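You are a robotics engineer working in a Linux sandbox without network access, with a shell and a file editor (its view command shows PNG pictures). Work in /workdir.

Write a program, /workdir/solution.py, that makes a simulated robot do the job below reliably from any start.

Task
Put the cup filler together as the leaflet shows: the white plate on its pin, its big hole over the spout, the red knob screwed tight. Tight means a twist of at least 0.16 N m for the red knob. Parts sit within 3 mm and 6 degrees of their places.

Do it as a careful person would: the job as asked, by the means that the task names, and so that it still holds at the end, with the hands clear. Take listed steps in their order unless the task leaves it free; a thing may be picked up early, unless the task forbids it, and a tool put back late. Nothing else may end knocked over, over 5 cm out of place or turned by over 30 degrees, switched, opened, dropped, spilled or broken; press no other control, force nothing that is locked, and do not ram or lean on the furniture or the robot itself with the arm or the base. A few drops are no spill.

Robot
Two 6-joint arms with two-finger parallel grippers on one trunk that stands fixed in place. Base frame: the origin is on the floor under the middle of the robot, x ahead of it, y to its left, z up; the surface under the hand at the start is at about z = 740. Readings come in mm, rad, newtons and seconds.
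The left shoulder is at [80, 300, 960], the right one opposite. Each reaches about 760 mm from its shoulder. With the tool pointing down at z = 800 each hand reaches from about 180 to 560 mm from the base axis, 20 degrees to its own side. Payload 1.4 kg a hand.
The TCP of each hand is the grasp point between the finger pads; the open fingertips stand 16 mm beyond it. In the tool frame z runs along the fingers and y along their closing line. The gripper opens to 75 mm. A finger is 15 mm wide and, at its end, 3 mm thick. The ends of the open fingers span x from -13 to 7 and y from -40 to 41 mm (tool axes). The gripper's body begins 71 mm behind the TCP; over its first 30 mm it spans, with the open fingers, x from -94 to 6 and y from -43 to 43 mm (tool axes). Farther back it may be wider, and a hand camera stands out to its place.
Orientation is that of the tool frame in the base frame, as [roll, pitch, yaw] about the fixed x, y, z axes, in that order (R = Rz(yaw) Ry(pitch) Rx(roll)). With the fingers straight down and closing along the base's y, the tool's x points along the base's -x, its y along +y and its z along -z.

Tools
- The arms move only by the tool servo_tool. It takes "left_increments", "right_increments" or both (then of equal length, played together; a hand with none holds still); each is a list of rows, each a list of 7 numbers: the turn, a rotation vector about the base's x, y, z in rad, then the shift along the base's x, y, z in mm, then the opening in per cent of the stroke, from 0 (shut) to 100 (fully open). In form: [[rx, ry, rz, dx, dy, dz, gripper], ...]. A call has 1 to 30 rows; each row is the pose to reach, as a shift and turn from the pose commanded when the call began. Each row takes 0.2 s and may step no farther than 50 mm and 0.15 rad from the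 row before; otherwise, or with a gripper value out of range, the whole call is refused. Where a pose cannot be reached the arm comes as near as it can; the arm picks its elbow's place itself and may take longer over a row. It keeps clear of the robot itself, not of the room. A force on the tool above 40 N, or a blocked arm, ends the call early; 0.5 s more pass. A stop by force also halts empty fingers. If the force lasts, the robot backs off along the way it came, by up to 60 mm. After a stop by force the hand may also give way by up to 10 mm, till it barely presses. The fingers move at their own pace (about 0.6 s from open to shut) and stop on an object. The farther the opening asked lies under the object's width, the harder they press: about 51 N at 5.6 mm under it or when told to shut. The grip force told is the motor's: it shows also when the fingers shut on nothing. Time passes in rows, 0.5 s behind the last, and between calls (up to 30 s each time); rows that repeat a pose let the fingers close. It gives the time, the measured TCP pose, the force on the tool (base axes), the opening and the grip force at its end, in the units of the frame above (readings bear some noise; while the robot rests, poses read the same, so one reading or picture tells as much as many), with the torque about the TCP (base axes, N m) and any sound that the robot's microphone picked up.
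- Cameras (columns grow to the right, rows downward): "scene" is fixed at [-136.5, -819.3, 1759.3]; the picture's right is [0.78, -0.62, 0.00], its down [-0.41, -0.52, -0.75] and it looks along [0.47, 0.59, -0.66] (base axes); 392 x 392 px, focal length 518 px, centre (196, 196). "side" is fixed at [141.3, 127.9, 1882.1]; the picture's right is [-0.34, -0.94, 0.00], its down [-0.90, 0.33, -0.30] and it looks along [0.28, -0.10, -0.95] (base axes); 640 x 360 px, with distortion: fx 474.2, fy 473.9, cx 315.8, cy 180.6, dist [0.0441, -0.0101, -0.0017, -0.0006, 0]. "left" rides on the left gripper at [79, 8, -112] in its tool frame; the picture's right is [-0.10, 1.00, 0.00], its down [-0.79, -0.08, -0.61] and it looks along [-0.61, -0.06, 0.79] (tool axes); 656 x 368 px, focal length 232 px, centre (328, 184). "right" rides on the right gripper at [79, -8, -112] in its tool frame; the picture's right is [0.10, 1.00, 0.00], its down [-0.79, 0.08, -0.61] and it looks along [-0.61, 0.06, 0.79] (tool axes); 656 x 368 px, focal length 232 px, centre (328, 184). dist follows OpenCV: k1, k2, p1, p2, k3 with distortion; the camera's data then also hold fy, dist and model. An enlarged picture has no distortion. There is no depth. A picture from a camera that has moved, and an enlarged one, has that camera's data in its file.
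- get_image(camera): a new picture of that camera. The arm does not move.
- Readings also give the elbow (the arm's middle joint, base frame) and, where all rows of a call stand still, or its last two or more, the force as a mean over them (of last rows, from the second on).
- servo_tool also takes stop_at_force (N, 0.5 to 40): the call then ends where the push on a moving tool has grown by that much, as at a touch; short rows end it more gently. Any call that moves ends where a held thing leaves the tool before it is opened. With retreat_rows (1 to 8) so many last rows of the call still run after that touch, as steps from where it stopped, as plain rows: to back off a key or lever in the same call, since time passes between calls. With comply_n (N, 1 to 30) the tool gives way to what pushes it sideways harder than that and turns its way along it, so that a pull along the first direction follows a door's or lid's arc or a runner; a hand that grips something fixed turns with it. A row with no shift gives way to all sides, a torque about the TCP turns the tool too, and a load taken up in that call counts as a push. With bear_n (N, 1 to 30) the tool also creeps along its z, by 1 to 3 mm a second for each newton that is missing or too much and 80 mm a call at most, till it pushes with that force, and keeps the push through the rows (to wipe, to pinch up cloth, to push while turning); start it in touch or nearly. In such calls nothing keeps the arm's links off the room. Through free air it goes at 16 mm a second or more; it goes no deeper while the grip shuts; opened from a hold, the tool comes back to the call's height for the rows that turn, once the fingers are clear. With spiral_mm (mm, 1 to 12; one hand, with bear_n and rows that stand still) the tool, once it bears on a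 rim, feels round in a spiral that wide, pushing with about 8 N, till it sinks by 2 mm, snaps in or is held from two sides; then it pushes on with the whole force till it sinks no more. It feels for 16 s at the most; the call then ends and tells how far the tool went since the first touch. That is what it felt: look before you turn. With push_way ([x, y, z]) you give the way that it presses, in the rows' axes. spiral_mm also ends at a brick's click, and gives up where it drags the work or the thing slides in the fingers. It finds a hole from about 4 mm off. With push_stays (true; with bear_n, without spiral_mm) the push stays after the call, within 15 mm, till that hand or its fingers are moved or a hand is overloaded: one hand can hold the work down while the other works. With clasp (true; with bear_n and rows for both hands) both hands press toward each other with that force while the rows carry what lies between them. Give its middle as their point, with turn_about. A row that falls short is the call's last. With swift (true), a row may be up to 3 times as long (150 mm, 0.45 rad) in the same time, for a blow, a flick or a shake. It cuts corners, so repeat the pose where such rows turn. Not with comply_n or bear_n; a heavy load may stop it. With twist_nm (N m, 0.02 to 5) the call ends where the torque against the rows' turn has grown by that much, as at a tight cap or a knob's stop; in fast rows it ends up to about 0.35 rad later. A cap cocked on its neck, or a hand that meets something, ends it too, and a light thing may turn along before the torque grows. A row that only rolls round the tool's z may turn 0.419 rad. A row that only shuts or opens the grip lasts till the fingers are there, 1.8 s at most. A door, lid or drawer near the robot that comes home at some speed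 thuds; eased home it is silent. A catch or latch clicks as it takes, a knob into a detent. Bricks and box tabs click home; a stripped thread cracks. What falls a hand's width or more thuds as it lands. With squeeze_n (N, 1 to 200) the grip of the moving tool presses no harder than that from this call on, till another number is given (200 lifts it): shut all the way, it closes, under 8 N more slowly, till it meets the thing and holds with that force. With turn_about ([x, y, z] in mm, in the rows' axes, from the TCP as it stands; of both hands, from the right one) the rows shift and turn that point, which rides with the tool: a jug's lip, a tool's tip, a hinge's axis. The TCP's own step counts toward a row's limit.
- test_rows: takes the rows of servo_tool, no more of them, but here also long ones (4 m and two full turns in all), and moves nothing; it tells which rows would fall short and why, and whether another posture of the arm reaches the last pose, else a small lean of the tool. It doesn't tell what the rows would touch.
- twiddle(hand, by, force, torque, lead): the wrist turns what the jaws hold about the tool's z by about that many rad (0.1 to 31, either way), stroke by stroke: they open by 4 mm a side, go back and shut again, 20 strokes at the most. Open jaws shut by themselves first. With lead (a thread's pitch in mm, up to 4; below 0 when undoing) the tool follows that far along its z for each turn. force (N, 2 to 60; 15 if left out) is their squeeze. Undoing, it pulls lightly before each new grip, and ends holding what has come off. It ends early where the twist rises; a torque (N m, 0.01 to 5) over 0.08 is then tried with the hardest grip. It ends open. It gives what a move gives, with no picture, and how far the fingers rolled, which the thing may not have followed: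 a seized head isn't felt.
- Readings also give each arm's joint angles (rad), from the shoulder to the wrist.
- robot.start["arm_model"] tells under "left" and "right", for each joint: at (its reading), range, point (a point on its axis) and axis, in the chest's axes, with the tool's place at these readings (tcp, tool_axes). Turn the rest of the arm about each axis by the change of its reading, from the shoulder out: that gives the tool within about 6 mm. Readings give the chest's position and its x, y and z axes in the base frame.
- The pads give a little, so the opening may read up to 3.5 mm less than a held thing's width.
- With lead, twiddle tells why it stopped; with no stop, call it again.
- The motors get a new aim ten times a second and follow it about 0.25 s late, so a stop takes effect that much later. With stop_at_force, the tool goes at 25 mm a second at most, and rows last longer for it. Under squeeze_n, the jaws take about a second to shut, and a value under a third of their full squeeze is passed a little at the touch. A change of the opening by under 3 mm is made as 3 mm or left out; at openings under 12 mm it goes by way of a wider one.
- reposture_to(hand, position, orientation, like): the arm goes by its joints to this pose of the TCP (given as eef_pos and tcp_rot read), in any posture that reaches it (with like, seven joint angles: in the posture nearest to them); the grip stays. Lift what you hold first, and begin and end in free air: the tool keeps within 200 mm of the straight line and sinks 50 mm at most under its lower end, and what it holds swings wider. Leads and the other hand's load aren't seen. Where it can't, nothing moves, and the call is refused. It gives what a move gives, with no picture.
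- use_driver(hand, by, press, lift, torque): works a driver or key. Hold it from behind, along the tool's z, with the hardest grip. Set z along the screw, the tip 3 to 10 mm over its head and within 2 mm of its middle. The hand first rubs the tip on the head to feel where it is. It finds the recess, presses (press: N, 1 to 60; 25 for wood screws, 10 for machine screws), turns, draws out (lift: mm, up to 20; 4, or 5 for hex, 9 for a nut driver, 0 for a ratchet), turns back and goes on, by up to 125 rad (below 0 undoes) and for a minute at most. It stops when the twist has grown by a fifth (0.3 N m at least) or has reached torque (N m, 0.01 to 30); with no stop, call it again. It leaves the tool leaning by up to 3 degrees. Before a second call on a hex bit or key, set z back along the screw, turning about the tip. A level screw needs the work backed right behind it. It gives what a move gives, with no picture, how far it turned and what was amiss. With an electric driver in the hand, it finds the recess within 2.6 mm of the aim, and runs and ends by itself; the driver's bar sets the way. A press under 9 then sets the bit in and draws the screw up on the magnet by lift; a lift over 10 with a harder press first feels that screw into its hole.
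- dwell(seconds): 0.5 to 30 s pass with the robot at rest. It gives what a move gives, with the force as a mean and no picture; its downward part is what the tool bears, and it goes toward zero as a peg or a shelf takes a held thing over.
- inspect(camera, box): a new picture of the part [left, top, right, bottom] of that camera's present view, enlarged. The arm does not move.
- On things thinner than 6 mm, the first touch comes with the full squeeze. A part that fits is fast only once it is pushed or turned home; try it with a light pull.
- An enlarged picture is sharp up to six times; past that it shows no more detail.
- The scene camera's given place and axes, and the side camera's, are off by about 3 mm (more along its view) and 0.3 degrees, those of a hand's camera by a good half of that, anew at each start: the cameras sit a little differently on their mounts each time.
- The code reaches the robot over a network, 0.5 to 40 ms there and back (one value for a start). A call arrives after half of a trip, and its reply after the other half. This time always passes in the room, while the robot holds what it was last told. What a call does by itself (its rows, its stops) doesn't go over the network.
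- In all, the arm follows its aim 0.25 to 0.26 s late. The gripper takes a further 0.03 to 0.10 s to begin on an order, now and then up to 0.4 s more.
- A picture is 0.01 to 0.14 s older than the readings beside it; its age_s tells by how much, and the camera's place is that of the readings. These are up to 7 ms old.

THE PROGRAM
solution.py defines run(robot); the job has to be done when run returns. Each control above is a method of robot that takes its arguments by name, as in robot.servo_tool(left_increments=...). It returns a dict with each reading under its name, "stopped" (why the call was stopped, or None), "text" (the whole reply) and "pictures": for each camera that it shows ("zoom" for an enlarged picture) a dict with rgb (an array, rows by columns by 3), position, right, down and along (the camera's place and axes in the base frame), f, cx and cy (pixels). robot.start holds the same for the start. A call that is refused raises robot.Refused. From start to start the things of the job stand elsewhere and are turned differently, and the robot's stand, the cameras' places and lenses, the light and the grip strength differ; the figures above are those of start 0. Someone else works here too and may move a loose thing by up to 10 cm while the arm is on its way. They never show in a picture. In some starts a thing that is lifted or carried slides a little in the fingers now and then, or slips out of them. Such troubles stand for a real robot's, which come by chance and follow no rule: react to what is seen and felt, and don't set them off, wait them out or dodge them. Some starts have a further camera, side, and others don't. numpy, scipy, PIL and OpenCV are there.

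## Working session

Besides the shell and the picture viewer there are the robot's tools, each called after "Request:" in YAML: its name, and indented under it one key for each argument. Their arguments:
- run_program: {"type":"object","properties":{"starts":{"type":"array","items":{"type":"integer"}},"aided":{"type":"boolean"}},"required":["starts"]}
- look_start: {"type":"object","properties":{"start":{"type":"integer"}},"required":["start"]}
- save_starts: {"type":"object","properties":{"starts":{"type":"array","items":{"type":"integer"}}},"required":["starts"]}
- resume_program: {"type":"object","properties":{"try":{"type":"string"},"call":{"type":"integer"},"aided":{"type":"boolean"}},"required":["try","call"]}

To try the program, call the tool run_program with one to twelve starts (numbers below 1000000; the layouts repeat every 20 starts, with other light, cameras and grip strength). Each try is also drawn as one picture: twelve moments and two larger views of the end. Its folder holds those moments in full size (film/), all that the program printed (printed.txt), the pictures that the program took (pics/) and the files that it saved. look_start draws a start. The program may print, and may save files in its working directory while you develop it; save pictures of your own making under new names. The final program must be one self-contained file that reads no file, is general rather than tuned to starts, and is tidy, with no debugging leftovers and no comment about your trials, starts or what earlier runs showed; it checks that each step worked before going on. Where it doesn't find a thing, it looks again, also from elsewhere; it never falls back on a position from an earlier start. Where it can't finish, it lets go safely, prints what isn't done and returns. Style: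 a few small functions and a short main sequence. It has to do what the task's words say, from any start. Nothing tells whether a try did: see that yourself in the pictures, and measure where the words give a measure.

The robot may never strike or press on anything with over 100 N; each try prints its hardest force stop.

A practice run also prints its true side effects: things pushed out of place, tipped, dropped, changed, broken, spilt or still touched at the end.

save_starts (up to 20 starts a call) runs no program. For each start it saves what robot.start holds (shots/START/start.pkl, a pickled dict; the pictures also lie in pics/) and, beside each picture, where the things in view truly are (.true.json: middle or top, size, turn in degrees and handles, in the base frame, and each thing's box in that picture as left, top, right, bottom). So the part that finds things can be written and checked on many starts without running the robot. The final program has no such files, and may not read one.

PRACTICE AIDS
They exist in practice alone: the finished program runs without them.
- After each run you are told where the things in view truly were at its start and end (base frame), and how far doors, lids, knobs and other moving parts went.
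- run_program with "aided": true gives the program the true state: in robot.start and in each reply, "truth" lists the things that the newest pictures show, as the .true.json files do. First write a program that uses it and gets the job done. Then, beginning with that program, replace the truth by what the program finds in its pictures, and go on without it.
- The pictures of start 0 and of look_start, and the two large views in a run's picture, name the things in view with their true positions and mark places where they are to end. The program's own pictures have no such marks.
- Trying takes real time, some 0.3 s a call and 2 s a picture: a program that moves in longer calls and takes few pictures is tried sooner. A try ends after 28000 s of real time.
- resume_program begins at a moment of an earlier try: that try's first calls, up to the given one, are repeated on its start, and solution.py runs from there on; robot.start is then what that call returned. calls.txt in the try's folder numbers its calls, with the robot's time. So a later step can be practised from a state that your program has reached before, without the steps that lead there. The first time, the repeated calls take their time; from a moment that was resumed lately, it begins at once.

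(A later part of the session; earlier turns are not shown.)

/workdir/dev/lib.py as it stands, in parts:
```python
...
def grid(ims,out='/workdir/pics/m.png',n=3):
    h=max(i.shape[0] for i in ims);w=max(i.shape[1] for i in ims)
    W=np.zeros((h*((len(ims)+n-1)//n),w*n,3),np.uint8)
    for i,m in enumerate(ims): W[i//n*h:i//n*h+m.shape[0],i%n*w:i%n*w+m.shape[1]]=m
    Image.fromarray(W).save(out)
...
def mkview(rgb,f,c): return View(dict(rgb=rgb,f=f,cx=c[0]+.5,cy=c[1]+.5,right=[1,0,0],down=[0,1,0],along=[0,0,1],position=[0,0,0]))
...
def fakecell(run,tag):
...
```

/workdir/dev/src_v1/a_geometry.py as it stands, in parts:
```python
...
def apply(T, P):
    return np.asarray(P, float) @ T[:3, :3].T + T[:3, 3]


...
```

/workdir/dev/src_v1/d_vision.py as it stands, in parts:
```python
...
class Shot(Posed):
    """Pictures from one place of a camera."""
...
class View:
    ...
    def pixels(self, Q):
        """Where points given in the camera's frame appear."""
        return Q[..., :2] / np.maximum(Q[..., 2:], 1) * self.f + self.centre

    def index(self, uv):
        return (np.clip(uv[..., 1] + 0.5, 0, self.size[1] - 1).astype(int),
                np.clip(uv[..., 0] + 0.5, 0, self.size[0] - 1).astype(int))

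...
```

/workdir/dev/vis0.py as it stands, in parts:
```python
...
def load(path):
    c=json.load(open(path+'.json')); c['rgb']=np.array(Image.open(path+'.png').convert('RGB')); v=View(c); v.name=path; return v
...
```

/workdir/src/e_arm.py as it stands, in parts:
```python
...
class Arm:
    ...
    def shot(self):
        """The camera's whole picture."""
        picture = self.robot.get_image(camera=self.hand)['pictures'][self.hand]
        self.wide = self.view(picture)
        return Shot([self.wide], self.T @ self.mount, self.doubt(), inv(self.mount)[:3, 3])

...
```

Request:
run_program:
  starts: [103,120,121,122,124,125,126,127,128,129,132,133]
  aided: true

```text
start 103: the program ran to its end; ended at 260 s after 133 calls; force stops 0; side effects: none; picture: runs/022_start103/film.png
truly, at the start (base frame, mm): orange spout middle [366.0, 201.0, 768.0], turned -75.0 degrees; white slide plate middle [573.0, 275.0, 751.0], turned -85.0 degrees; cup wheel middle [600.0, -207.0, 751.0], turned -91.0 degrees; blue dosing cup middle [381.0, -107.0, 758.0], turned -88.0 degrees; blue dosing cup middle [459.0, -109.0, 758.0], turned -79.0 degrees; blue dosing cup middle [477.0, -219.0, 758.0], turned -78.0 degrees; blue dosing cup middle [467.0, -300.0, 758.0], turned -120.0 degrees; black bridge middle [538.0, 427.0, 752.0], turned 3.0 degrees; steel hopper middle [656.0, -370.0, 786.0], turned -92.0 degrees; red knob middle [415.0, 327.0, 750.0], turned -84.0 degrees; blue clamp frame middle [555.0, -540.0, 758.0], turned -90.0 degrees; thumb nut middle [455.0, -580.0, 746.0], turned -90.0 degrees; frame rest middle [555.0, -540.0, 748.0], turned -90.0 degrees
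truly, at the end (base frame, mm): orange spout middle [482.0, 40.0, 814.0], turned -75.0 degrees; white slide plate middle [469.0, 243.0, 751.0], turned -126.0 degrees; cup wheel middle [600.0, -207.0, 751.0], turned -91.0 degrees; blue dosing cup middle [381.0, -107.0, 758.0], turned -88.0 degrees; blue dosing cup middle [459.0, -109.0, 758.0], turned -79.0 degrees; blue dosing cup middle [477.0, -219.0, 758.0], turned -78.0 degrees; blue dosing cup middle [467.0, -300.0, 758.0], turned -120.0 degrees; black bridge middle [538.0, 427.0, 752.0], turned 3.0 degrees; steel hopper middle [656.0, -370.0, 786.0], turned -92.0 degrees; red knob middle [415.0, 327.0, 750.0], turned -84.0 degrees; thumb nut middle [455.0, -580.0, 746.0], turned -90.0 degrees; blue clamp frame middle [555.0, -540.0, 758.0], turned -90.0 degrees; frame rest middle [555.0, -540.0, 748.0], turned -90.0 degrees
82 the plate is not in the fingers
133 no plate is found within reach
Stopped: no plate is found within reach. Not done: plate, wheel, cup, cup, cup, cup, knob, bridge, hopper.

start 120: the program ran to its end; ended at 220 s after 89 calls; force stops 0; side effects: none; picture: runs/022_start120/film.png
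truly, at the start (base frame, mm): orange spout middle [453.0, 249.0, 768.0], turned -100.0 degrees; white slide plate middle [600.0, 279.0, 751.0], turned -81.0 degrees; cup wheel middle [559.0, -193.0, 751.0], turned -91.0 degrees; blue dosing cup middle [426.0, -93.0, 758.0], turned -121.0 degrees; blue dosing cup middle [433.0, -192.0, 758.0], turned -78.0 degrees; blue dosing cup middle [413.0, -316.0, 758.0], turned -74.0 degrees; blue dosing cup middle [503.0, -333.0, 758.0], turned -113.0 degrees; black bridge middle [549.0, 451.0, 752.0], turned 18.0 degrees; steel hopper middle [614.0, -349.0, 786.0], turned -81.0 degrees; red knob middle [353.0, 178.0, 750.0], turned -96.0 degrees; blue clamp frame middle [555.0, -540.0, 758.0], turned -90.0 degrees; thumb nut middle [455.0, -580.0, 746.0], turned -90.0 degrees; frame rest middle [555.0, -540.0, 748.0], turned -90.0 degrees
truly, at the end (base frame, mm): orange spout middle [478.0, 108.0, 771.0], turned -127.0 degrees; white slide plate middle [600.0, 279.0, 751.0], turned -81.0 degrees; cup wheel middle [559.0, -193.0, 751.0], turned -91.0 degrees; blue dosing cup middle [426.0, -93.0, 758.0], turned -121.0 degrees; blue dosing cup middle [433.0, -192.0, 758.0], turned -78.0 degrees; blue dosing cup middle [413.0, -316.0, 758.0], turned -74.0 degrees; blue dosing cup middle [503.0, -333.0, 758.0], turned -113.0 degrees; black bridge middle [549.0, 451.0, 752.0], turned 18.0 degrees; steel hopper middle [614.0, -349.0, 786.0], turned -81.0 degrees; red knob middle [353.0, 178.0, 750.0], turned -96.0 degrees; thumb nut middle [455.0, -580.0, 746.0], turned -90.0 degrees; blue clamp frame middle [555.0, -540.0, 758.0], turned -90.0 degrees; frame rest middle [555.0, -540.0, 748.0], turned -90.0 degrees
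38 the spout is not in the fingers
89 no spout is found within reach
Stopped: no spout is found within reach. Not done: spout, plate, wheel, cup, cup, cup, cup, knob, bridge, hopper.

start 121: the program ran to its end; ended at 965 s after 789 calls; force stops 0; side effects: none; picture: runs/022_start121/film.png
truly, at the start (base frame, mm): orange spout middle [415.0, 204.0, 768.0], turned -60.0 degrees; white slide plate middle [592.0, 246.0, 751.0], turned -102.0 degrees; cup wheel middle [611.0, -173.0, 751.0], turned -79.0 degrees; blue dosing cup middle [397.0, -33.0, 758.0], turned -79.0 degrees; blue dosing cup middle [370.0, -204.0, 758.0], turned -110.0 degrees; blue dosing cup middle [477.0, -214.0, 758.0], turned -80.0 degrees; blue dosing cup middle [552.0, -330.0, 758.0], turned -75.0 degrees; black bridge middle [459.0, 454.0, 752.0], turned 24.0 degrees; steel hopper middle [702.0, -365.0, 786.0], turned -88.0 degrees; red knob middle [326.0, 279.0, 750.0], turned -107.0 degrees; blue clamp frame middle [555.0, -540.0, 758.0], turned -90.0 degrees; thumb nut middle [455.0, -580.0, 746.0], turned -90.0 degrees; frame rest middle [555.0, -540.0, 748.0], turned -90.0 degrees
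truly, at the end (base frame, mm): orange spout middle [482.0, 40.0, 814.0], turned -60.0 degrees; white slide plate middle [530.0, 40.0, 856.0], turned -90.0 degrees; cup wheel middle [530.0, 40.0, 878.0], turned -90.0 degrees; blue dosing cup middle [579.0, 40.0, 870.0], turned -79.0 degrees; blue dosing cup middle [483.0, 39.0, 870.0], turned -108.0 degrees; blue dosing cup middle [529.0, 88.0, 870.0], turned -80.0 degrees; blue dosing cup middle [531.0, -9.0, 870.0], turned -76.0 degrees; black bridge middle [579.0, 40.0, 901.0], turned -90.0 degrees; steel hopper middle [702.0, -365.0, 786.0], turned -88.0 degrees; red knob middle [530.0, 40.0, 899.0], turned -160.0 degrees; cup filler leaflet middle [853.0, -16.0, 873.0], turned -83.0 degrees
694 the bridge is not in the fingers
789 the bridge has not stayed on its seat
Stopped: the bridge has not stayed on its seat. Not done: bridge, hopper.

start 122: the program ran to its end; ended at 598 s after 510 calls; force stops 0; side effects: none; picture: runs/022_start122/film.png
truly, at the start (base frame, mm): orange spout middle [396.0, 156.0, 768.0], turned -57.0 degrees; white slide plate middle [589.0, 257.0, 751.0], turned -95.0 degrees; cup wheel middle [589.0, -157.0, 751.0], turned -103.0 degrees; blue dosing cup middle [330.0, -86.0, 758.0], turned -109.0 degrees; blue dosing cup middle [411.0, -220.0, 758.0], turned -99.0 degrees; blue dosing cup middle [330.0, -289.0, 758.0], turned -91.0 degrees; blue dosing cup middle [422.0, -309.0, 758.0], turned -113.0 degrees; black bridge middle [525.0, 465.0, 752.0], turned -14.0 degrees; steel hopper middle [635.0, -348.0, 786.0], turned -58.0 degrees; red knob middle [408.0, 246.0, 750.0], turned -59.0 degrees; blue clamp frame middle [555.0, -540.0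, 758.0], turned -90.0 degrees; thumb nut middle [455.0, -580.0, 746.0], turned -90.0 degrees; frame rest middle [555.0, -540.0, 748.0], turned -90.0 degrees; cup filler leaflet middle [806.0, 101.0, 873.0], turned -90.0 degrees
truly, at the end (base frame, mm): orange spout middle [482.0, 41.0, 814.0], turned -56.0 degrees; white slide plate middle [530.0, 40.0, 856.0], turned -90.0 degrees; cup wheel middle [530.0, 40.0, 878.0], turned -90.0 degrees; blue dosing cup middle [578.0, 41.0, 870.0], turned -108.0 degrees; blue dosing cup middle [531.0, -7.0, 870.0], turned -101.0 degrees; blue dosing cup middle [483.0, 40.0, 870.0], turned -94.0 degrees; blue dosing cup middle [530.0, 88.0, 870.0], turned -114.0 degrees; black bridge middle [525.0, 465.0, 752.0], turned -14.0 degrees; steel hopper middle [635.0, -348.0, 786.0], turned -58.0 degrees; red knob middle [463.0, 153.0, 758.0], turned -63.0 degrees; thumb nut middle [455.0, -580.0, 746.0], turned -90.0 degrees; blue clamp frame middle [555.0, -540.0, 758.0], turned -90.0 degrees; frame rest middle [555.0, -540.0, 748.0], turned -90.0 degrees
385 the cup is no longer where it was
483 the knob is not in the fingers
510 no knob is found within reach
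Stopped: no knob is found within reach. Not done: knob, bridge, hopper.

start 124: the program ran to its end; ended at 942 s after 710 calls; force stops 0; side effects: none; picture: runs/022_start124/film.png
truly, at the start (base frame, mm): orange spout middle [383.0, 107.0, 768.0], turned -84.0 degrees; white slide plate middle [571.0, 284.0, 751.0], turned -86.0 degrees; cup wheel middle [603.0, -168.0, 751.0], turned -99.0 degrees; blue dosing cup middle [441.0, -105.0, 758.0], turned -80.0 degrees; blue dosing cup middle [339.0, -134.0, 758.0], turned -80.0 degrees; blue dosing cup middle [347.0, -212.0, 758.0], turned -75.0 degrees; blue dosing cup middle [500.0, -372.0, 758.0], turned -63.0 degrees; black bridge middle [511.0, 462.0, 752.0], turned 3.0 degrees; steel hopper middle [674.0, -350.0, 786.0], turned -53.0 degrees; red knob middle [367.0, 267.0, 750.0], turned -104.0 degrees; blue clamp frame middle [555.0, -540.0, 758.0], turned -90.0 degrees; thumb nut middle [455.0, -580.0, 746.0], turned -90.0 degrees; frame rest middle [555.0, -540.0, 748.0], turned -90.0 degrees; cup filler leaflet middle [790.0, 154.0, 873.0], turned -95.0 degrees
truly, at the end (base frame, mm): orange spout middle [482.0, 40.0, 814.0], turned -81.0 degrees; white slide plate middle [530.0, 40.0, 856.0], turned -90.0 degrees; cup wheel middle [530.0, 40.0, 878.0], turned -90.0 degrees; blue dosing cup middle [579.0, 40.0, 870.0], turned -80.0 degrees; blue dosing cup middle [530.0, -8.0, 870.0], turned -80.0 degrees; blue dosing cup middle [465.0, -99.0, 762.0], turned -32.0 degrees; blue dosing cup middle [530.0, 88.0, 870.0], turned -59.0 degrees; black bridge middle [511.0, 462.0, 752.0], turned 3.0 degrees; steel hopper middle [674.0, -350.0, 786.0], turned -53.0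 degrees; red knob middle [367.0, 267.0, 750.0], turned -104.0 degrees; cup filler leaflet middle [790.0, 154.0, 873.0], turned -95.0 degrees
28 the spout is no longer where it was
194 the wheel is not in the fingers
325 the cup is not in the fingers
488 the cup is not in the fingers
608 the cup is not in the fingers
681 the cup is no longer where it was
710 the cup is no longer where it was
Stopped: the cup is no longer where it was. Not done: cup, knob, bridge, hopper.

start 125: the program ran to its end; ended at 994 s after 747 calls; force stops 0; side effects: none; picture: runs/022_start125/film.png
truly, at the start (base frame, mm): orange spout middle [363.0, 127.0, 768.0], turned -66.0 degrees; white slide plate middle [586.0, 264.0, 751.0], turned -92.0 degrees; cup wheel middle [584.0, -185.0, 751.0], turned -85.0 degrees; blue dosing cup middle [457.0, -140.0, 758.0], turned -75.0 degrees; blue dosing cup middle [317.0, -140.0, 758.0], turned -99.0 degrees; blue dosing cup middle [379.0, -267.0, 758.0], turned -105.0 degrees; blue dosing cup middle [489.0, -348.0, 758.0], turned -74.0 degrees; black bridge middle [480.0, 433.0, 752.0], turned 15.0 degrees; steel hopper middle [650.0, -364.0, 786.0], turned -74.0 degrees; red knob middle [467.0, 221.0, 750.0], turned -127.0 degrees; blue clamp frame middle [555.0, -540.0, 758.0], turned -90.0 degrees; thumb nut middle [455.0, -580.0, 746.0], turned -90.0 degrees; frame rest middle [555.0, -540.0, 748.0], turned -90.0 degrees; cup filler leaflet middle [814.0, 141.0, 873.0], turned -100.0 degrees
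truly, at the end (base frame, mm): orange spout middle [482.0, 40.0, 814.0], turned -66.0 degrees; white slide plate middle [531.0, 40.0, 856.0], turned -90.0 degrees; cup wheel middle [530.0, 40.0, 878.0], turned -88.0 degrees; blue dosing cup middle [531.0, -8.0, 870.0], turned -78.0 degrees; blue dosing cup middle [483.0, 39.0, 870.0], turned -100.0 degrees; blue dosing cup middle [530.0, 87.0, 870.0], turned -105.0 degrees; blue dosing cup middle [579.0, 41.0, 870.0], turned -74.0 degrees; black bridge middle [508.0, 350.0, 752.0], turned -21.0 degrees; steel hopper middle [650.0, -364.0, 786.0], turned -74.0 degrees; red knob middle [530.0, 40.0, 899.0], turned -23.0 degrees; cup filler leaflet middle [814.0, 141.0, 873.0], turned -100.0 degrees
494 the knob is not in the fingers
706 the bridge is no longer where it was
745 the bridge is not in the fingers
Stopped: the bridge is not in the fingers. Not done: bridge, hopper.

start 126: the program ran to its end; ended at 995 s after 749 calls; force stops 0; side effects: none; picture: runs/022_start126/film.png
truly, at the start (base frame, mm): orange spout middle [433.0, 243.0, 768.0], turned -87.0 degrees; white slide plate middle [577.0, 268.0, 751.0], turned -98.0 degrees; cup wheel middle [575.0, -191.0, 751.0], turned -102.0 degrees; blue dosing cup middle [430.0, -95.0, 758.0], turned -115.0 degrees; blue dosing cup middle [347.0, -183.0, 758.0], turned -113.0 degrees; blue dosing cup middle [379.0, -292.0, 758.0], turned -56.0 degrees; blue dosing cup middle [454.0, -344.0, 758.0], turned -87.0 degrees; black bridge middle [628.0, 449.0, 752.0], turned 9.0 degrees; steel hopper middle [652.0, -357.0, 786.0], turned -84.0 degrees; red knob middle [437.0, 311.0, 750.0], turned -119.0 degrees; blue clamp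 frame middle [555.0, -540.0, 758.0], turned -90.0 degrees; thumb nut middle [455.0, -580.0, 746.0], turned -90.0 degrees; frame rest middle [555.0, -540.0, 748.0], turned -90.0 degrees
truly, at the end (base frame, mm): orange spout middle [482.0, 39.0, 814.0], turned -87.0 degrees; white slide plate middle [530.0, 40.0, 856.0], turned -90.0 degrees; cup wheel middle [530.0, 40.0, 878.0], turned -90.0 degrees; blue dosing cup middle [578.0, 40.0, 870.0], turned -114.0 degrees; blue dosing cup middle [482.0, 41.0, 870.0], turned -113.0 degrees; blue dosing cup middle [530.0, 89.0, 870.0], turned -56.0 degrees; blue dosing cup middle [530.0, -8.0, 870.0], turned -87.0 degrees; black bridge middle [578.0, 40.0, 891.0], turned -90.0 degrees; steel hopper middle [663.0, -88.0, 778.0], turned -63.0 degrees; red knob middle [530.0, 40.0, 899.0], turned -118.0 degrees; thumb nut middle [455.0, -580.0, 746.0], turned -90.0 degrees; blue clamp frame middle [555.0, -540.0, 758.0], turned -90.0 degrees; frame rest middle [555.0, -540.0, 748.0], turned -90.0 degrees
191 the wheel is no longer where it was
722 the hopper is not in the fingers
749 no hopper is found within reach
Stopped: no hopper is found within reach. Not done: hopper.

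start 127: the program ran to its end; ended at 1024 s after 666 calls; force stops 0; side effects: filler cup on the floor; picture: runs/022_start127/film.png
truly, at the start (base frame, mm): orange spout middle [312.0, 179.0, 768.0], turned -58.0 degrees; white slide plate middle [584.0, 271.0, 751.0], turned -78.0 degrees; cup wheel middle [585.0, -189.0, 751.0], turned -109.0 degrees; blue dosing cup middle [362.0, -51.0, 758.0], turned -66.0 degrees; blue dosing cup middle [407.0, -206.0, 758.0], turned -117.0 degrees; blue dosing cup middle [396.0, -294.0, 758.0], turned -84.0 degrees; blue dosing cup middle [556.0, -372.0, 758.0], turned -113.0 degrees; black bridge middle [543.0, 432.0, 752.0], turned -8.0 degrees; steel hopper middle [686.0, -373.0, 786.0], turned -87.0 degrees; red knob middle [337.0, 277.0, 750.0], turned -94.0 degrees; blue clamp frame middle [555.0, -540.0, 758.0], turned -90.0 degrees; thumb nut middle [455.0, -580.0, 746.0], turned -90.0 degrees; frame rest middle [555.0, -540.0, 748.0], turned -90.0 degrees
truly, at the end (base frame, mm): orange spout middle [482.0, 39.0, 814.0], turned -58.0 degrees; white slide plate middle [531.0, 41.0, 856.0], turned -90.0 degrees; cup wheel middle [530.0, 40.0, 878.0], turned -89.0 degrees; blue dosing cup middle [537.0, -56.0, 770.0], turned -179.0 degrees; blue dosing cup middle [-248.0, -371.0, 18.0], turned 6.0 degrees; blue dosing cup middle [529.0, 89.0, 870.0], turned -84.0 degrees; blue dosing cup middle [578.0, 41.0, 870.0], turned -113.0 degrees; black bridge middle [543.0, 432.0, 752.0], turned -8.0 degrees; steel hopper middle [686.0, -373.0, 786.0], turned -87.0 degrees; red knob middle [337.0, 277.0, 750.0], turned -94.0 degrees; thumb nut middle [455.0, -580.0, 746.0], turned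 -90.0 degrees; blue clamp frame middle [555.0, -540.0, 758.0], turned -90.0 degrees; frame rest middle [555.0, -540.0, 748.0], turned -90.0 degrees
38 the spout is not in the fingers
123 the plate is not in the fingers
273 the wheel is not in the fingers
387 the cup is not in the fingers
507 the cup is not in the fingers
617 no cup is found within reach
666 no cup is found within reach
Stopped: no cup is found within reach. Not done: cup, cup, knob, bridge, hopper.

start 128: the program ran to its end; ended at 219 s after 89 calls; force stops 0; side effects: none; picture: runs/022_start128/film.png
truly, at the start (base frame, mm): orange spout middle [375.0, 242.0, 768.0], turned -106.0 degrees; white slide plate middle [683.0, 285.0, 751.0], turned -91.0 degrees; cup wheel middle [561.0, -200.0, 751.0], turned -95.0 degrees; blue dosing cup middle [334.0, -77.0, 758.0], turned -123.0 degrees; blue dosing cup middle [343.0, -167.0, 758.0], turned -111.0 degrees; blue dosing cup middle [414.0, -309.0, 758.0], turned -76.0 degrees; blue dosing cup middle [556.0, -347.0, 758.0], turned -85.0 degrees; black bridge middle [562.0, 427.0, 752.0], turned 5.0 degrees; steel hopper middle [662.0, -378.0, 786.0], turned -88.0 degrees; red knob middle [570.0, 257.0, 750.0], turned -81.0 degrees; blue clamp frame middle [555.0, -540.0, 758.0], turned -90.0 degrees; thumb nut middle [455.0, -580.0, 746.0], turned -90.0 degrees; frame rest middle [555.0, -540.0, 748.0], turned -90.0 degrees
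truly, at the end (base frame, mm): orange spout middle [372.0, 115.0, 763.0], turned -93.0 degrees; white slide plate middle [683.0, 285.0, 751.0], turned -91.0 degrees; cup wheel middle [561.0, -200.0, 751.0], turned -95.0 degrees; blue dosing cup middle [334.0, -77.0, 758.0], turned -123.0 degrees; blue dosing cup middle [343.0, -167.0, 758.0], turned -111.0 degrees; blue dosing cup middle [414.0, -309.0, 758.0], turned -76.0 degrees; blue dosing cup middle [556.0, -347.0, 758.0], turned -85.0 degrees; black bridge middle [562.0, 427.0, 752.0], turned 5.0 degrees; steel hopper middle [662.0, -378.0, 786.0], turned -88.0 degrees; red knob middle [570.0, 257.0, 750.0], turned -81.0 degrees; thumb nut middle [455.0, -580.0, 746.0], turned -90.0 degrees; blue clamp frame middle [555.0, -540.0, 758.0], turned -90.0 degrees; frame rest middle [555.0, -540.0, 748.0], turned -90.0 degrees
38 the spout is not in the fingers
89 no spout is found within reach
Stopped: no spout is found within reach. Not done: spout, plate, wheel, cup, cup, cup, cup, knob, bridge, hopper.

start 129: the program ran to its end; ended at 897 s after 580 calls; force stops 0; side effects: filler cup on the floor; picture: runs/022_start129/film.png
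truly, at the start (base frame, mm): orange spout middle [391.0, 157.0, 768.0], turned -92.0 degrees; white slide plate middle [578.0, 290.0, 751.0], turned -90.0 degrees; cup wheel middle [580.0, -189.0, 751.0], turned -84.0 degrees; blue dosing cup middle [450.0, -138.0, 758.0], turned -107.0 degrees; blue dosing cup middle [379.0, -196.0, 758.0], turned -80.0 degrees; blue dosing cup middle [348.0, -292.0, 758.0], turned -83.0 degrees; blue dosing cup middle [449.0, -315.0, 758.0], turned -61.0 degrees; black bridge middle [463.0, 428.0, 752.0], turned 0.0 degrees; steel hopper middle [655.0, -351.0, 786.0], turned -105.0 degrees; red knob middle [446.0, 290.0, 750.0], turned -120.0 degrees; blue clamp frame middle [555.0, -540.0, 758.0], turned -90.0 degrees; thumb nut middle [455.0, -580.0, 746.0], turned -90.0 degrees; frame rest middle [555.0, -540.0, 748.0], turned -90.0 degrees; cup filler leaflet middle [794.0, 130.0, 873.0], turned -86.0 degrees
truly, at the end (base frame, mm): orange spout middle [483.0, 39.0, 814.0], turned -92.0 degrees; white slide plate middle [530.0, 40.0, 856.0], turned -90.0 degrees; cup wheel middle [530.0, 40.0, 878.0], turned -90.0 degrees; blue dosing cup middle [548.0, -264.0, 758.0], turned 130.0 degrees; blue dosing cup middle [-1867.0, -471.0, 22.0], turned 12.0 degrees; blue dosing cup middle [530.0, 87.0, 870.0], turned -83.0 degrees; blue dosing cup middle [578.0, 40.0, 870.0], turned -61.0 degrees; black bridge middle [463.0, 428.0, 752.0], turned 0.0 degrees; steel hopper middle [655.0, -351.0, 786.0], turned -105.0 degrees; red knob middle [446.0, 290.0, 750.0], turned -120.0 degrees; blue clamp frame middle [555.0, -540.0, 758.0], turned -90.0 degrees; frame rest middle [555.0, -540.0, 748.0], turned -90.0 degrees; thumb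 nut middle [455.0, -580.0, 746.0], turned -90.0 degrees
82 the plate is not in the fingers
217 the wheel is not in the fingers
302 the cup is not in the fingers
398 the cup is not in the fingers
527 the cup is no longer where it was
580 the cup is no longer where it was
Stopped: the cup is no longer where it was. Not done: cup, cup, knob, bridge, hopper.

start 132: the program ran to its end; ended at 300 s after 202 calls; force stops 0; side effects: none; picture: runs/022_start132/film.png
truly, at the start (base frame, mm): orange spout middle [385.0, 218.0, 768.0], turned -76.0 degrees; white slide plate middle [588.0, 247.0, 751.0], turned -92.0 degrees; cup wheel middle [582.0, -199.0, 751.0], turned -97.0 degrees; blue dosing cup middle [313.0, -60.0, 758.0], turned -78.0 degrees; blue dosing cup middle [426.0, -145.0, 758.0], turned -97.0 degrees; blue dosing cup middle [388.0, -286.0, 758.0], turned -97.0 degrees; blue dosing cup middle [515.0, -351.0, 758.0], turned -82.0 degrees; black bridge middle [484.0, 464.0, 752.0], turned -2.0 degrees; steel hopper middle [689.0, -378.0, 786.0], turned -90.0 degrees; red knob middle [469.0, 192.0, 750.0], turned -106.0 degrees; blue clamp frame middle [555.0, -540.0, 758.0], turned -90.0 degrees; thumb nut middle [455.0, -580.0, 746.0], turned -90.0 degrees; frame rest middle [555.0, -540.0, 748.0], turned -90.0 degrees
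truly, at the end (base frame, mm): orange spout middle [482.0, 39.0, 814.0], turned -77.0 degrees; white slide plate middle [530.0, 41.0, 856.0], turned -92.0 degrees; cup wheel middle [607.0, -70.0, 822.0], turned 76.0 degrees; blue dosing cup middle [313.0, -60.0, 758.0], turned -78.0 degrees; blue dosing cup middle [426.0, -145.0, 758.0], turned -97.0 degrees; blue dosing cup middle [388.0, -286.0, 758.0], turned -97.0 degrees; blue dosing cup middle [515.0, -351.0, 758.0], turned -82.0 degrees; black bridge middle [484.0, 464.0, 752.0], turned -2.0 degrees; steel hopper middle [689.0, -378.0, 786.0], turned -90.0 degrees; red knob middle [469.0, 192.0, 750.0], turned -106.0 degrees; thumb nut middle [455.0, -580.0, 746.0], turned -90.0 degrees; blue clamp frame middle [555.0, -540.0, 758.0], turned -90.0 degrees; frame rest middle [555.0, -540.0, 748.0], turned -90.0 degrees
151 the wheel is not in the fingers
202 no wheel is found within reach
Stopped: no wheel is found within reach. Not done: wheel, cup, cup, cup, cup, knob, bridge, hopper.

start 133: the program ran to its end; ended at 788 s after 623 calls; force stops 0; side effects: none; picture: runs/022_start133/film.png
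truly, at the start (base frame, mm): orange spout middle [412.0, 241.0, 768.0], turned -113.0 degrees; white slide plate middle [601.0, 246.0, 751.0], turned -79.0 degrees; cup wheel middle [557.0, -205.0, 751.0], turned -90.0 degrees; blue dosing cup middle [441.0, -101.0, 758.0], turned -93.0 degrees; blue dosing cup middle [361.0, -104.0, 758.0], turned -112.0 degrees; blue dosing cup middle [331.0, -272.0, 758.0], turned -110.0 degrees; blue dosing cup middle [501.0, -347.0, 758.0], turned -101.0 degrees; black bridge middle [660.0, 427.0, 752.0], turned -10.0 degrees; steel hopper middle [714.0, -346.0, 786.0], turned -69.0 degrees; red knob middle [323.0, 194.0, 750.0], turned -107.0 degrees; blue clamp frame middle [555.0, -540.0, 758.0], turned -90.0 degrees; thumb nut middle [455.0, -580.0, 746.0], turned -90.0 degrees; frame rest middle [555.0, -540.0, 748.0], turned -90.0 degrees
truly, at the end (base frame, mm): orange spout middle [482.0, 39.0, 814.0], turned -114.0 degrees; white slide plate middle [530.0, 40.0, 856.0], turned -90.0 degrees; cup wheel middle [530.0, 40.0, 878.0], turned -90.0 degrees; blue dosing cup middle [578.0, 39.0, 870.0], turned -94.0 degrees; blue dosing cup middle [530.0, 88.0, 870.0], turned -110.0 degrees; blue dosing cup middle [530.0, -8.0, 870.0], turned -109.0 degrees; blue dosing cup middle [485.0, -245.0, 762.0], turned -115.0 degrees; black bridge middle [660.0, 427.0, 752.0], turned -10.0 degrees; steel hopper middle [714.0, -346.0, 786.0], turned -69.0 degrees; red knob middle [323.0, 194.0, 750.0], turned -107.0 degrees; thumb nut middle [455.0, -580.0, 746.0], turned -90.0 degrees; blue clamp frame middle [555.0, -540.0, 758.0], turned -90.0 degrees; frame rest middle [555.0, -540.0, 748.0], turned -90.0 degrees
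341 the cup is not in the fingers
456 the cup is not in the fingers
574 no cup is found within reach
623 no cup is found within reach
Stopped: no cup is found within reach. Not done: cup, knob, bridge, hopper.
```

```bash
cd /workdir && grep -H '^DROP' runs/022_*/log.txt; cat > /tmp/a.py <<'E'
import sys; sys.path.insert(0,'dev')
from lib import *
ims=[]
for f in sorted(glob.glob('runs/022_*/survey_*.pkl'),key=lambda f:(f.split('/')[1],int(f.split('_s')[-1][:-4]))):
    d=pickle.load(open(f,'rb')); print(f,len(d['shots']),d['site'][:3,3],)
print(d['truth'][:2])
E
python3 /tmp/a.py
```

```text
runs/022_start103/log.txt:DROP plate 82 [534.9  97.2 933.9]
runs/022_start120/log.txt:DROP spout 38 [488.   33.9 842.8]
runs/022_start121/log.txt:DROP bridge 694 [517.4 261.6 922.7]
runs/022_start122/log.txt:DROP knob 483 [467.6 122.1 914. ]
runs/022_start124/log.txt:DROP wheel 194 [ 582.4 -163.3  934.5]
runs/022_start124/log.txt:DROP cup 323 [411.  -69.1 775.4]
runs/022_start124/log.txt:DROP cup 488 [ 497.  -172.5  766.1]
runs/022_start124/log.txt:DROP cup 608 [460.3 -75.3 895. ]
runs/022_start125/log.txt:DROP knob 494 [487.2 150.5 875.7]
runs/022_start125/log.txt:DROP bridge 745 [532.8 279.1 764.9]
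runs/022_start126/log.txt:DROP hopper 722 [609.5 -93.  934.7]
runs/022_start127/log.txt:DROP spout 38 [409.9 101.6 764.3]
runs/022_start127/log.txt:DROP plate 123 [577.9 177.3 933.4]
runs/022_start127/log.txt:DROP wheel 273 [ 587.6 -190.9  861.3]
runs/022_start127/log.txt:DROP cup 387 [592.1  28.1 926. ]
runs/022_start127/log.txt:DROP cup 507 [500.4 -18.8 917.3]
runs/022_start128/log.txt:DROP spout 38 [476.8  77.  835.6]
runs/022_start129/log.txt:DROP plate 82 [574.9 250.8 887. ]
runs/022_start129/log.txt:DROP wheel 217 [ 565.  -134.1  934.4]
runs/022_start129/log.txt:DROP cup 302 [532.3 -28.2 915.7]
runs/022_start129/log.txt:DROP cup 398 [490.   10.2 925.4]
runs/022_start132/log.txt:DROP wheel 151 [530.6  28.8 935.6]
runs/022_start133/log.txt:DROP cup 335 [337.8 -74.7 773.1]
runs/022_start133/log.txt:DROP cup 456 [ 510.4 -230.3  764.7]
runs/022_start103/survey_s132.pkl 16 [534.92  97.17 933.89]
runs/022_start120/survey_s88.pkl 16 [487.98  33.93 842.84]
runs/022_start121/survey_s720.pkl 8 [517.37 261.6  922.65]
runs/022_start122/survey_s509.pkl 8 [467.63 122.15 913.99]
runs/022_start124/survey_s220.pkl 8 [ 582.42 -163.35  934.51]
runs/022_start124/survey_s351.pkl 8 [410.97 -69.14 775.37]
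runs/022_start124/survey_s514.pkl 8 [ 496.97 -172.54  766.08]
runs/022_start124/survey_s634.pkl 8 [460.33 -75.34 895.03]
runs/022_start124/survey_s705.pkl 8 [460.33 -75.34 895.03]
runs/022_start125/survey_s520.pkl 8 [487.16 150.55 875.74]
runs/022_start125/survey_s730.pkl 8 [487.16 150.55 875.74]
runs/022_start126/survey_s748.pkl 8 [609.52 -93.04 934.71]
runs/022_start127/survey_s64.pkl 8 [409.94 101.57 764.34]
runs/022_start127/survey_s149.pkl 8 [577.93 177.27 933.45]
runs/022_start127/survey_s299.pkl 8 [ 587.61 -190.85  861.34]
runs/022_start127/survey_s437.pkl 16 [592.06  28.09 926.  ]
runs/022_start127/survey_s557.pkl 16 [500.39 -18.77 917.33]
runs/022_start127/survey_s665.pkl 16 [500.39 -18.77 917.33]
runs/022_start128/survey_s88.pkl 16 [476.81  76.96 835.61]
runs/022_start129/survey_s108.pkl 8 [574.89 250.82 887.01]
runs/022_start129/survey_s243.pkl 8 [ 565.01 -134.09  934.42]
runs/022_start129/survey_s334.pkl 10 [532.33 -28.24 915.73]
runs/022_start129/survey_s448.pkl 16 [489.96  10.16 925.42]
runs/022_start129/survey_s575.pkl 16 [489.96  10.16 925.42]
runs/022_start132/survey_s201.pkl 16 [530.62  28.77 935.61]
runs/022_start133/survey_s367.pkl 8 [337.75 -74.72 773.14]
runs/022_start133/survey_s506.pkl 16 [ 510.43 -230.31  764.68]
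runs/022_start133/survey_s622.pkl 16 [ 510.43 -230.31  764.68]
[{'name': 'orange spout', 'centre': [482.0, 39.0, 814.0], 'size': [51.0, 51.0, 57.0], 'yaw': -114.0, 'tilt': 0, 'foot_top_z': [786.0, 843.0]}, {'name': 'white slide plate', 'centre': [530.0, 40.0, 856.0], 'size': [152.0, 152.0, 22.0], 'yaw': -90.0, 'tilt': 0, 'foot_top_z': [845.0, 867.0]}]
```

```bash
cd /workdir && cat >> dev/lib.py <<'E'
def load_survey(f):
    d=pickle.load(open(f,'rb')); shots=[]
    for T,rgb,free,fo,c,db,m in d['shots']:
        v=mkview(rgb,fo,c); v.free=np.unpackbits(free)[:rgb.shape[0]*rgb.shape[1]].reshape(rgb.shape[:2])>0
        s=Shot([v],T,db,(-79,0,112)); s.match=m; shots.append(s)
    return d,shots,fakecell(f.split('/')[-2],f.split('survey_')[-1][:-4])
def crop(shot,p,r=70,out=240,im=None):
    v=shot.views[0]; Q=apply(inv(shot.T),p); uv=v.pixels(Q); h=v.f*r/Q[2]; k=1 if im is None else im.shape[0]/368; im=v.rgb if im is None else im
    s=out/2/h/k; M=np.array([[-s,0,out/2+s*(uv[0]+.5)*k],[0,-s,out/2+s*(uv[1]+.5)*k]]); return cv2.warpAffine(im,M,(out,out),flags=cv2.INTER_CUBIC)
def nearest_shots(shots,p,n=2):
    ok=[s for s in shots if (Q:=apply(inv(s.T),p))[2]>50 and s.views[0].free[s.views[0].index(s.views[0].pixels(Q))]]
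    return sorted(ok,key=lambda s:apply(inv(s.T),p)[2])[:n]
def surveys(pat='022'): return sorted(glob.glob(f'/workdir/runs/{pat}_*/survey_*.pkl'),key=lambda f:(f.split('/')[-2],int(f.split('_s')[-1][:-4])))
E
cat > /tmp/a.py <<'E'
import sys; sys.path.insert(0,'dev')
from lib import *
ims=[]
for f in surveys():
    d,shots,cell=load_survey(f)
    for t in d['truth']:
        if t['name'] in('blue clamp frame','thumb nut','frame rest') or 'leaflet' in t['name']: continue
        c=np.array(t['centre']); on=t['foot_top_z'][0]
        if t['tilt']>3 or 742<on<775:
            print(f[14:],t['name'],c,t['tilt'],t['foot_top_z'],[(p.kind.name,round(p.match,2)) if 0 else p.kind.name for p in cell.loose if norm(p.T[:2,3]-c[:2])<30])
            if c[2]>700:
              for s in nearest_shots(shots,c,2):
                im=crop(s,c,max(60,max(t['size'])*.75)); cv2.putText(im,f[23:-4].replace('survey_','')+f" {t['tilt']}",(3,14),0,.45,(255,0,0),1); ims.append(im)
grid(ims,n=8)
E
python3 /tmp/a.py
```

```text
022_start103/survey_s132.pkl white slide plate [469. 243. 751.] 180 [740.0, 762.0] []
022_start120/survey_s88.pkl orange spout [478. 108. 771.] 73 [734.0, 809.0] []
022_start121/survey_s720.pkl black bridge [488. 189. 752.] 180 [740.0, 764.0] ['bridge']
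022_start122/survey_s509.pkl red knob [463. 153. 758.] 0 [748.0, 768.0] ['knob']
022_start124/survey_s634.pkl blue dosing cup [465. -99. 762.] 79 [731.0, 794.0] ['cup']
022_start124/survey_s705.pkl blue dosing cup [465. -99. 762.] 79 [731.0, 794.0] ['cup']
022_start126/survey_s748.pkl steel hopper [663. -88. 778.] 66 [701.0, 854.0] []
022_start127/survey_s437.pkl blue dosing cup [505. -29. 770.] 80 [734.0, 805.0] []
022_start127/survey_s557.pkl blue dosing cup [537. -56. 770.] 79 [739.0, 802.0] ['cup']
022_start127/survey_s557.pkl blue dosing cup [-248. -371.   18.] 180 [0.0, 37.0] []
022_start127/survey_s665.pkl blue dosing cup [537. -56. 770.] 79 [739.0, 802.0] []
022_start127/survey_s665.pkl blue dosing cup [-248. -371.   18.] 180 [0.0, 37.0] []
022_start128/survey_s88.pkl orange spout [372. 115. 763.] 73 [727.0, 799.0] []
022_start129/survey_s334.pkl blue dosing cup [ 548. -264.  758.] 180 [740.0, 777.0] ['cup']
022_start129/survey_s448.pkl blue dosing cup [ 548. -264.  758.] 180 [740.0, 777.0] ['cup']
022_start129/survey_s448.pkl blue dosing cup [-1867.  -471.    22.] 79 [-13.0, 58.0] []
022_start129/survey_s575.pkl blue dosing cup [ 548. -264.  758.] 180 [740.0, 777.0] ['cup']
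022_start129/survey_s575.pkl blue dosing cup [-1867.  -471.    22.] 79 [-13.0, 58.0] []
022_start132/survey_s201.pkl cup wheel [607. -70. 822.] 63 [742.0, 901.0] []
022_start133/survey_s506.pkl blue dosing cup [ 485. -245.  762.] 79 [727.0, 798.0] []
022_start133/survey_s622.pkl blue dosing cup [ 485. -245.  762.] 79 [727.0, 798.0] []
```

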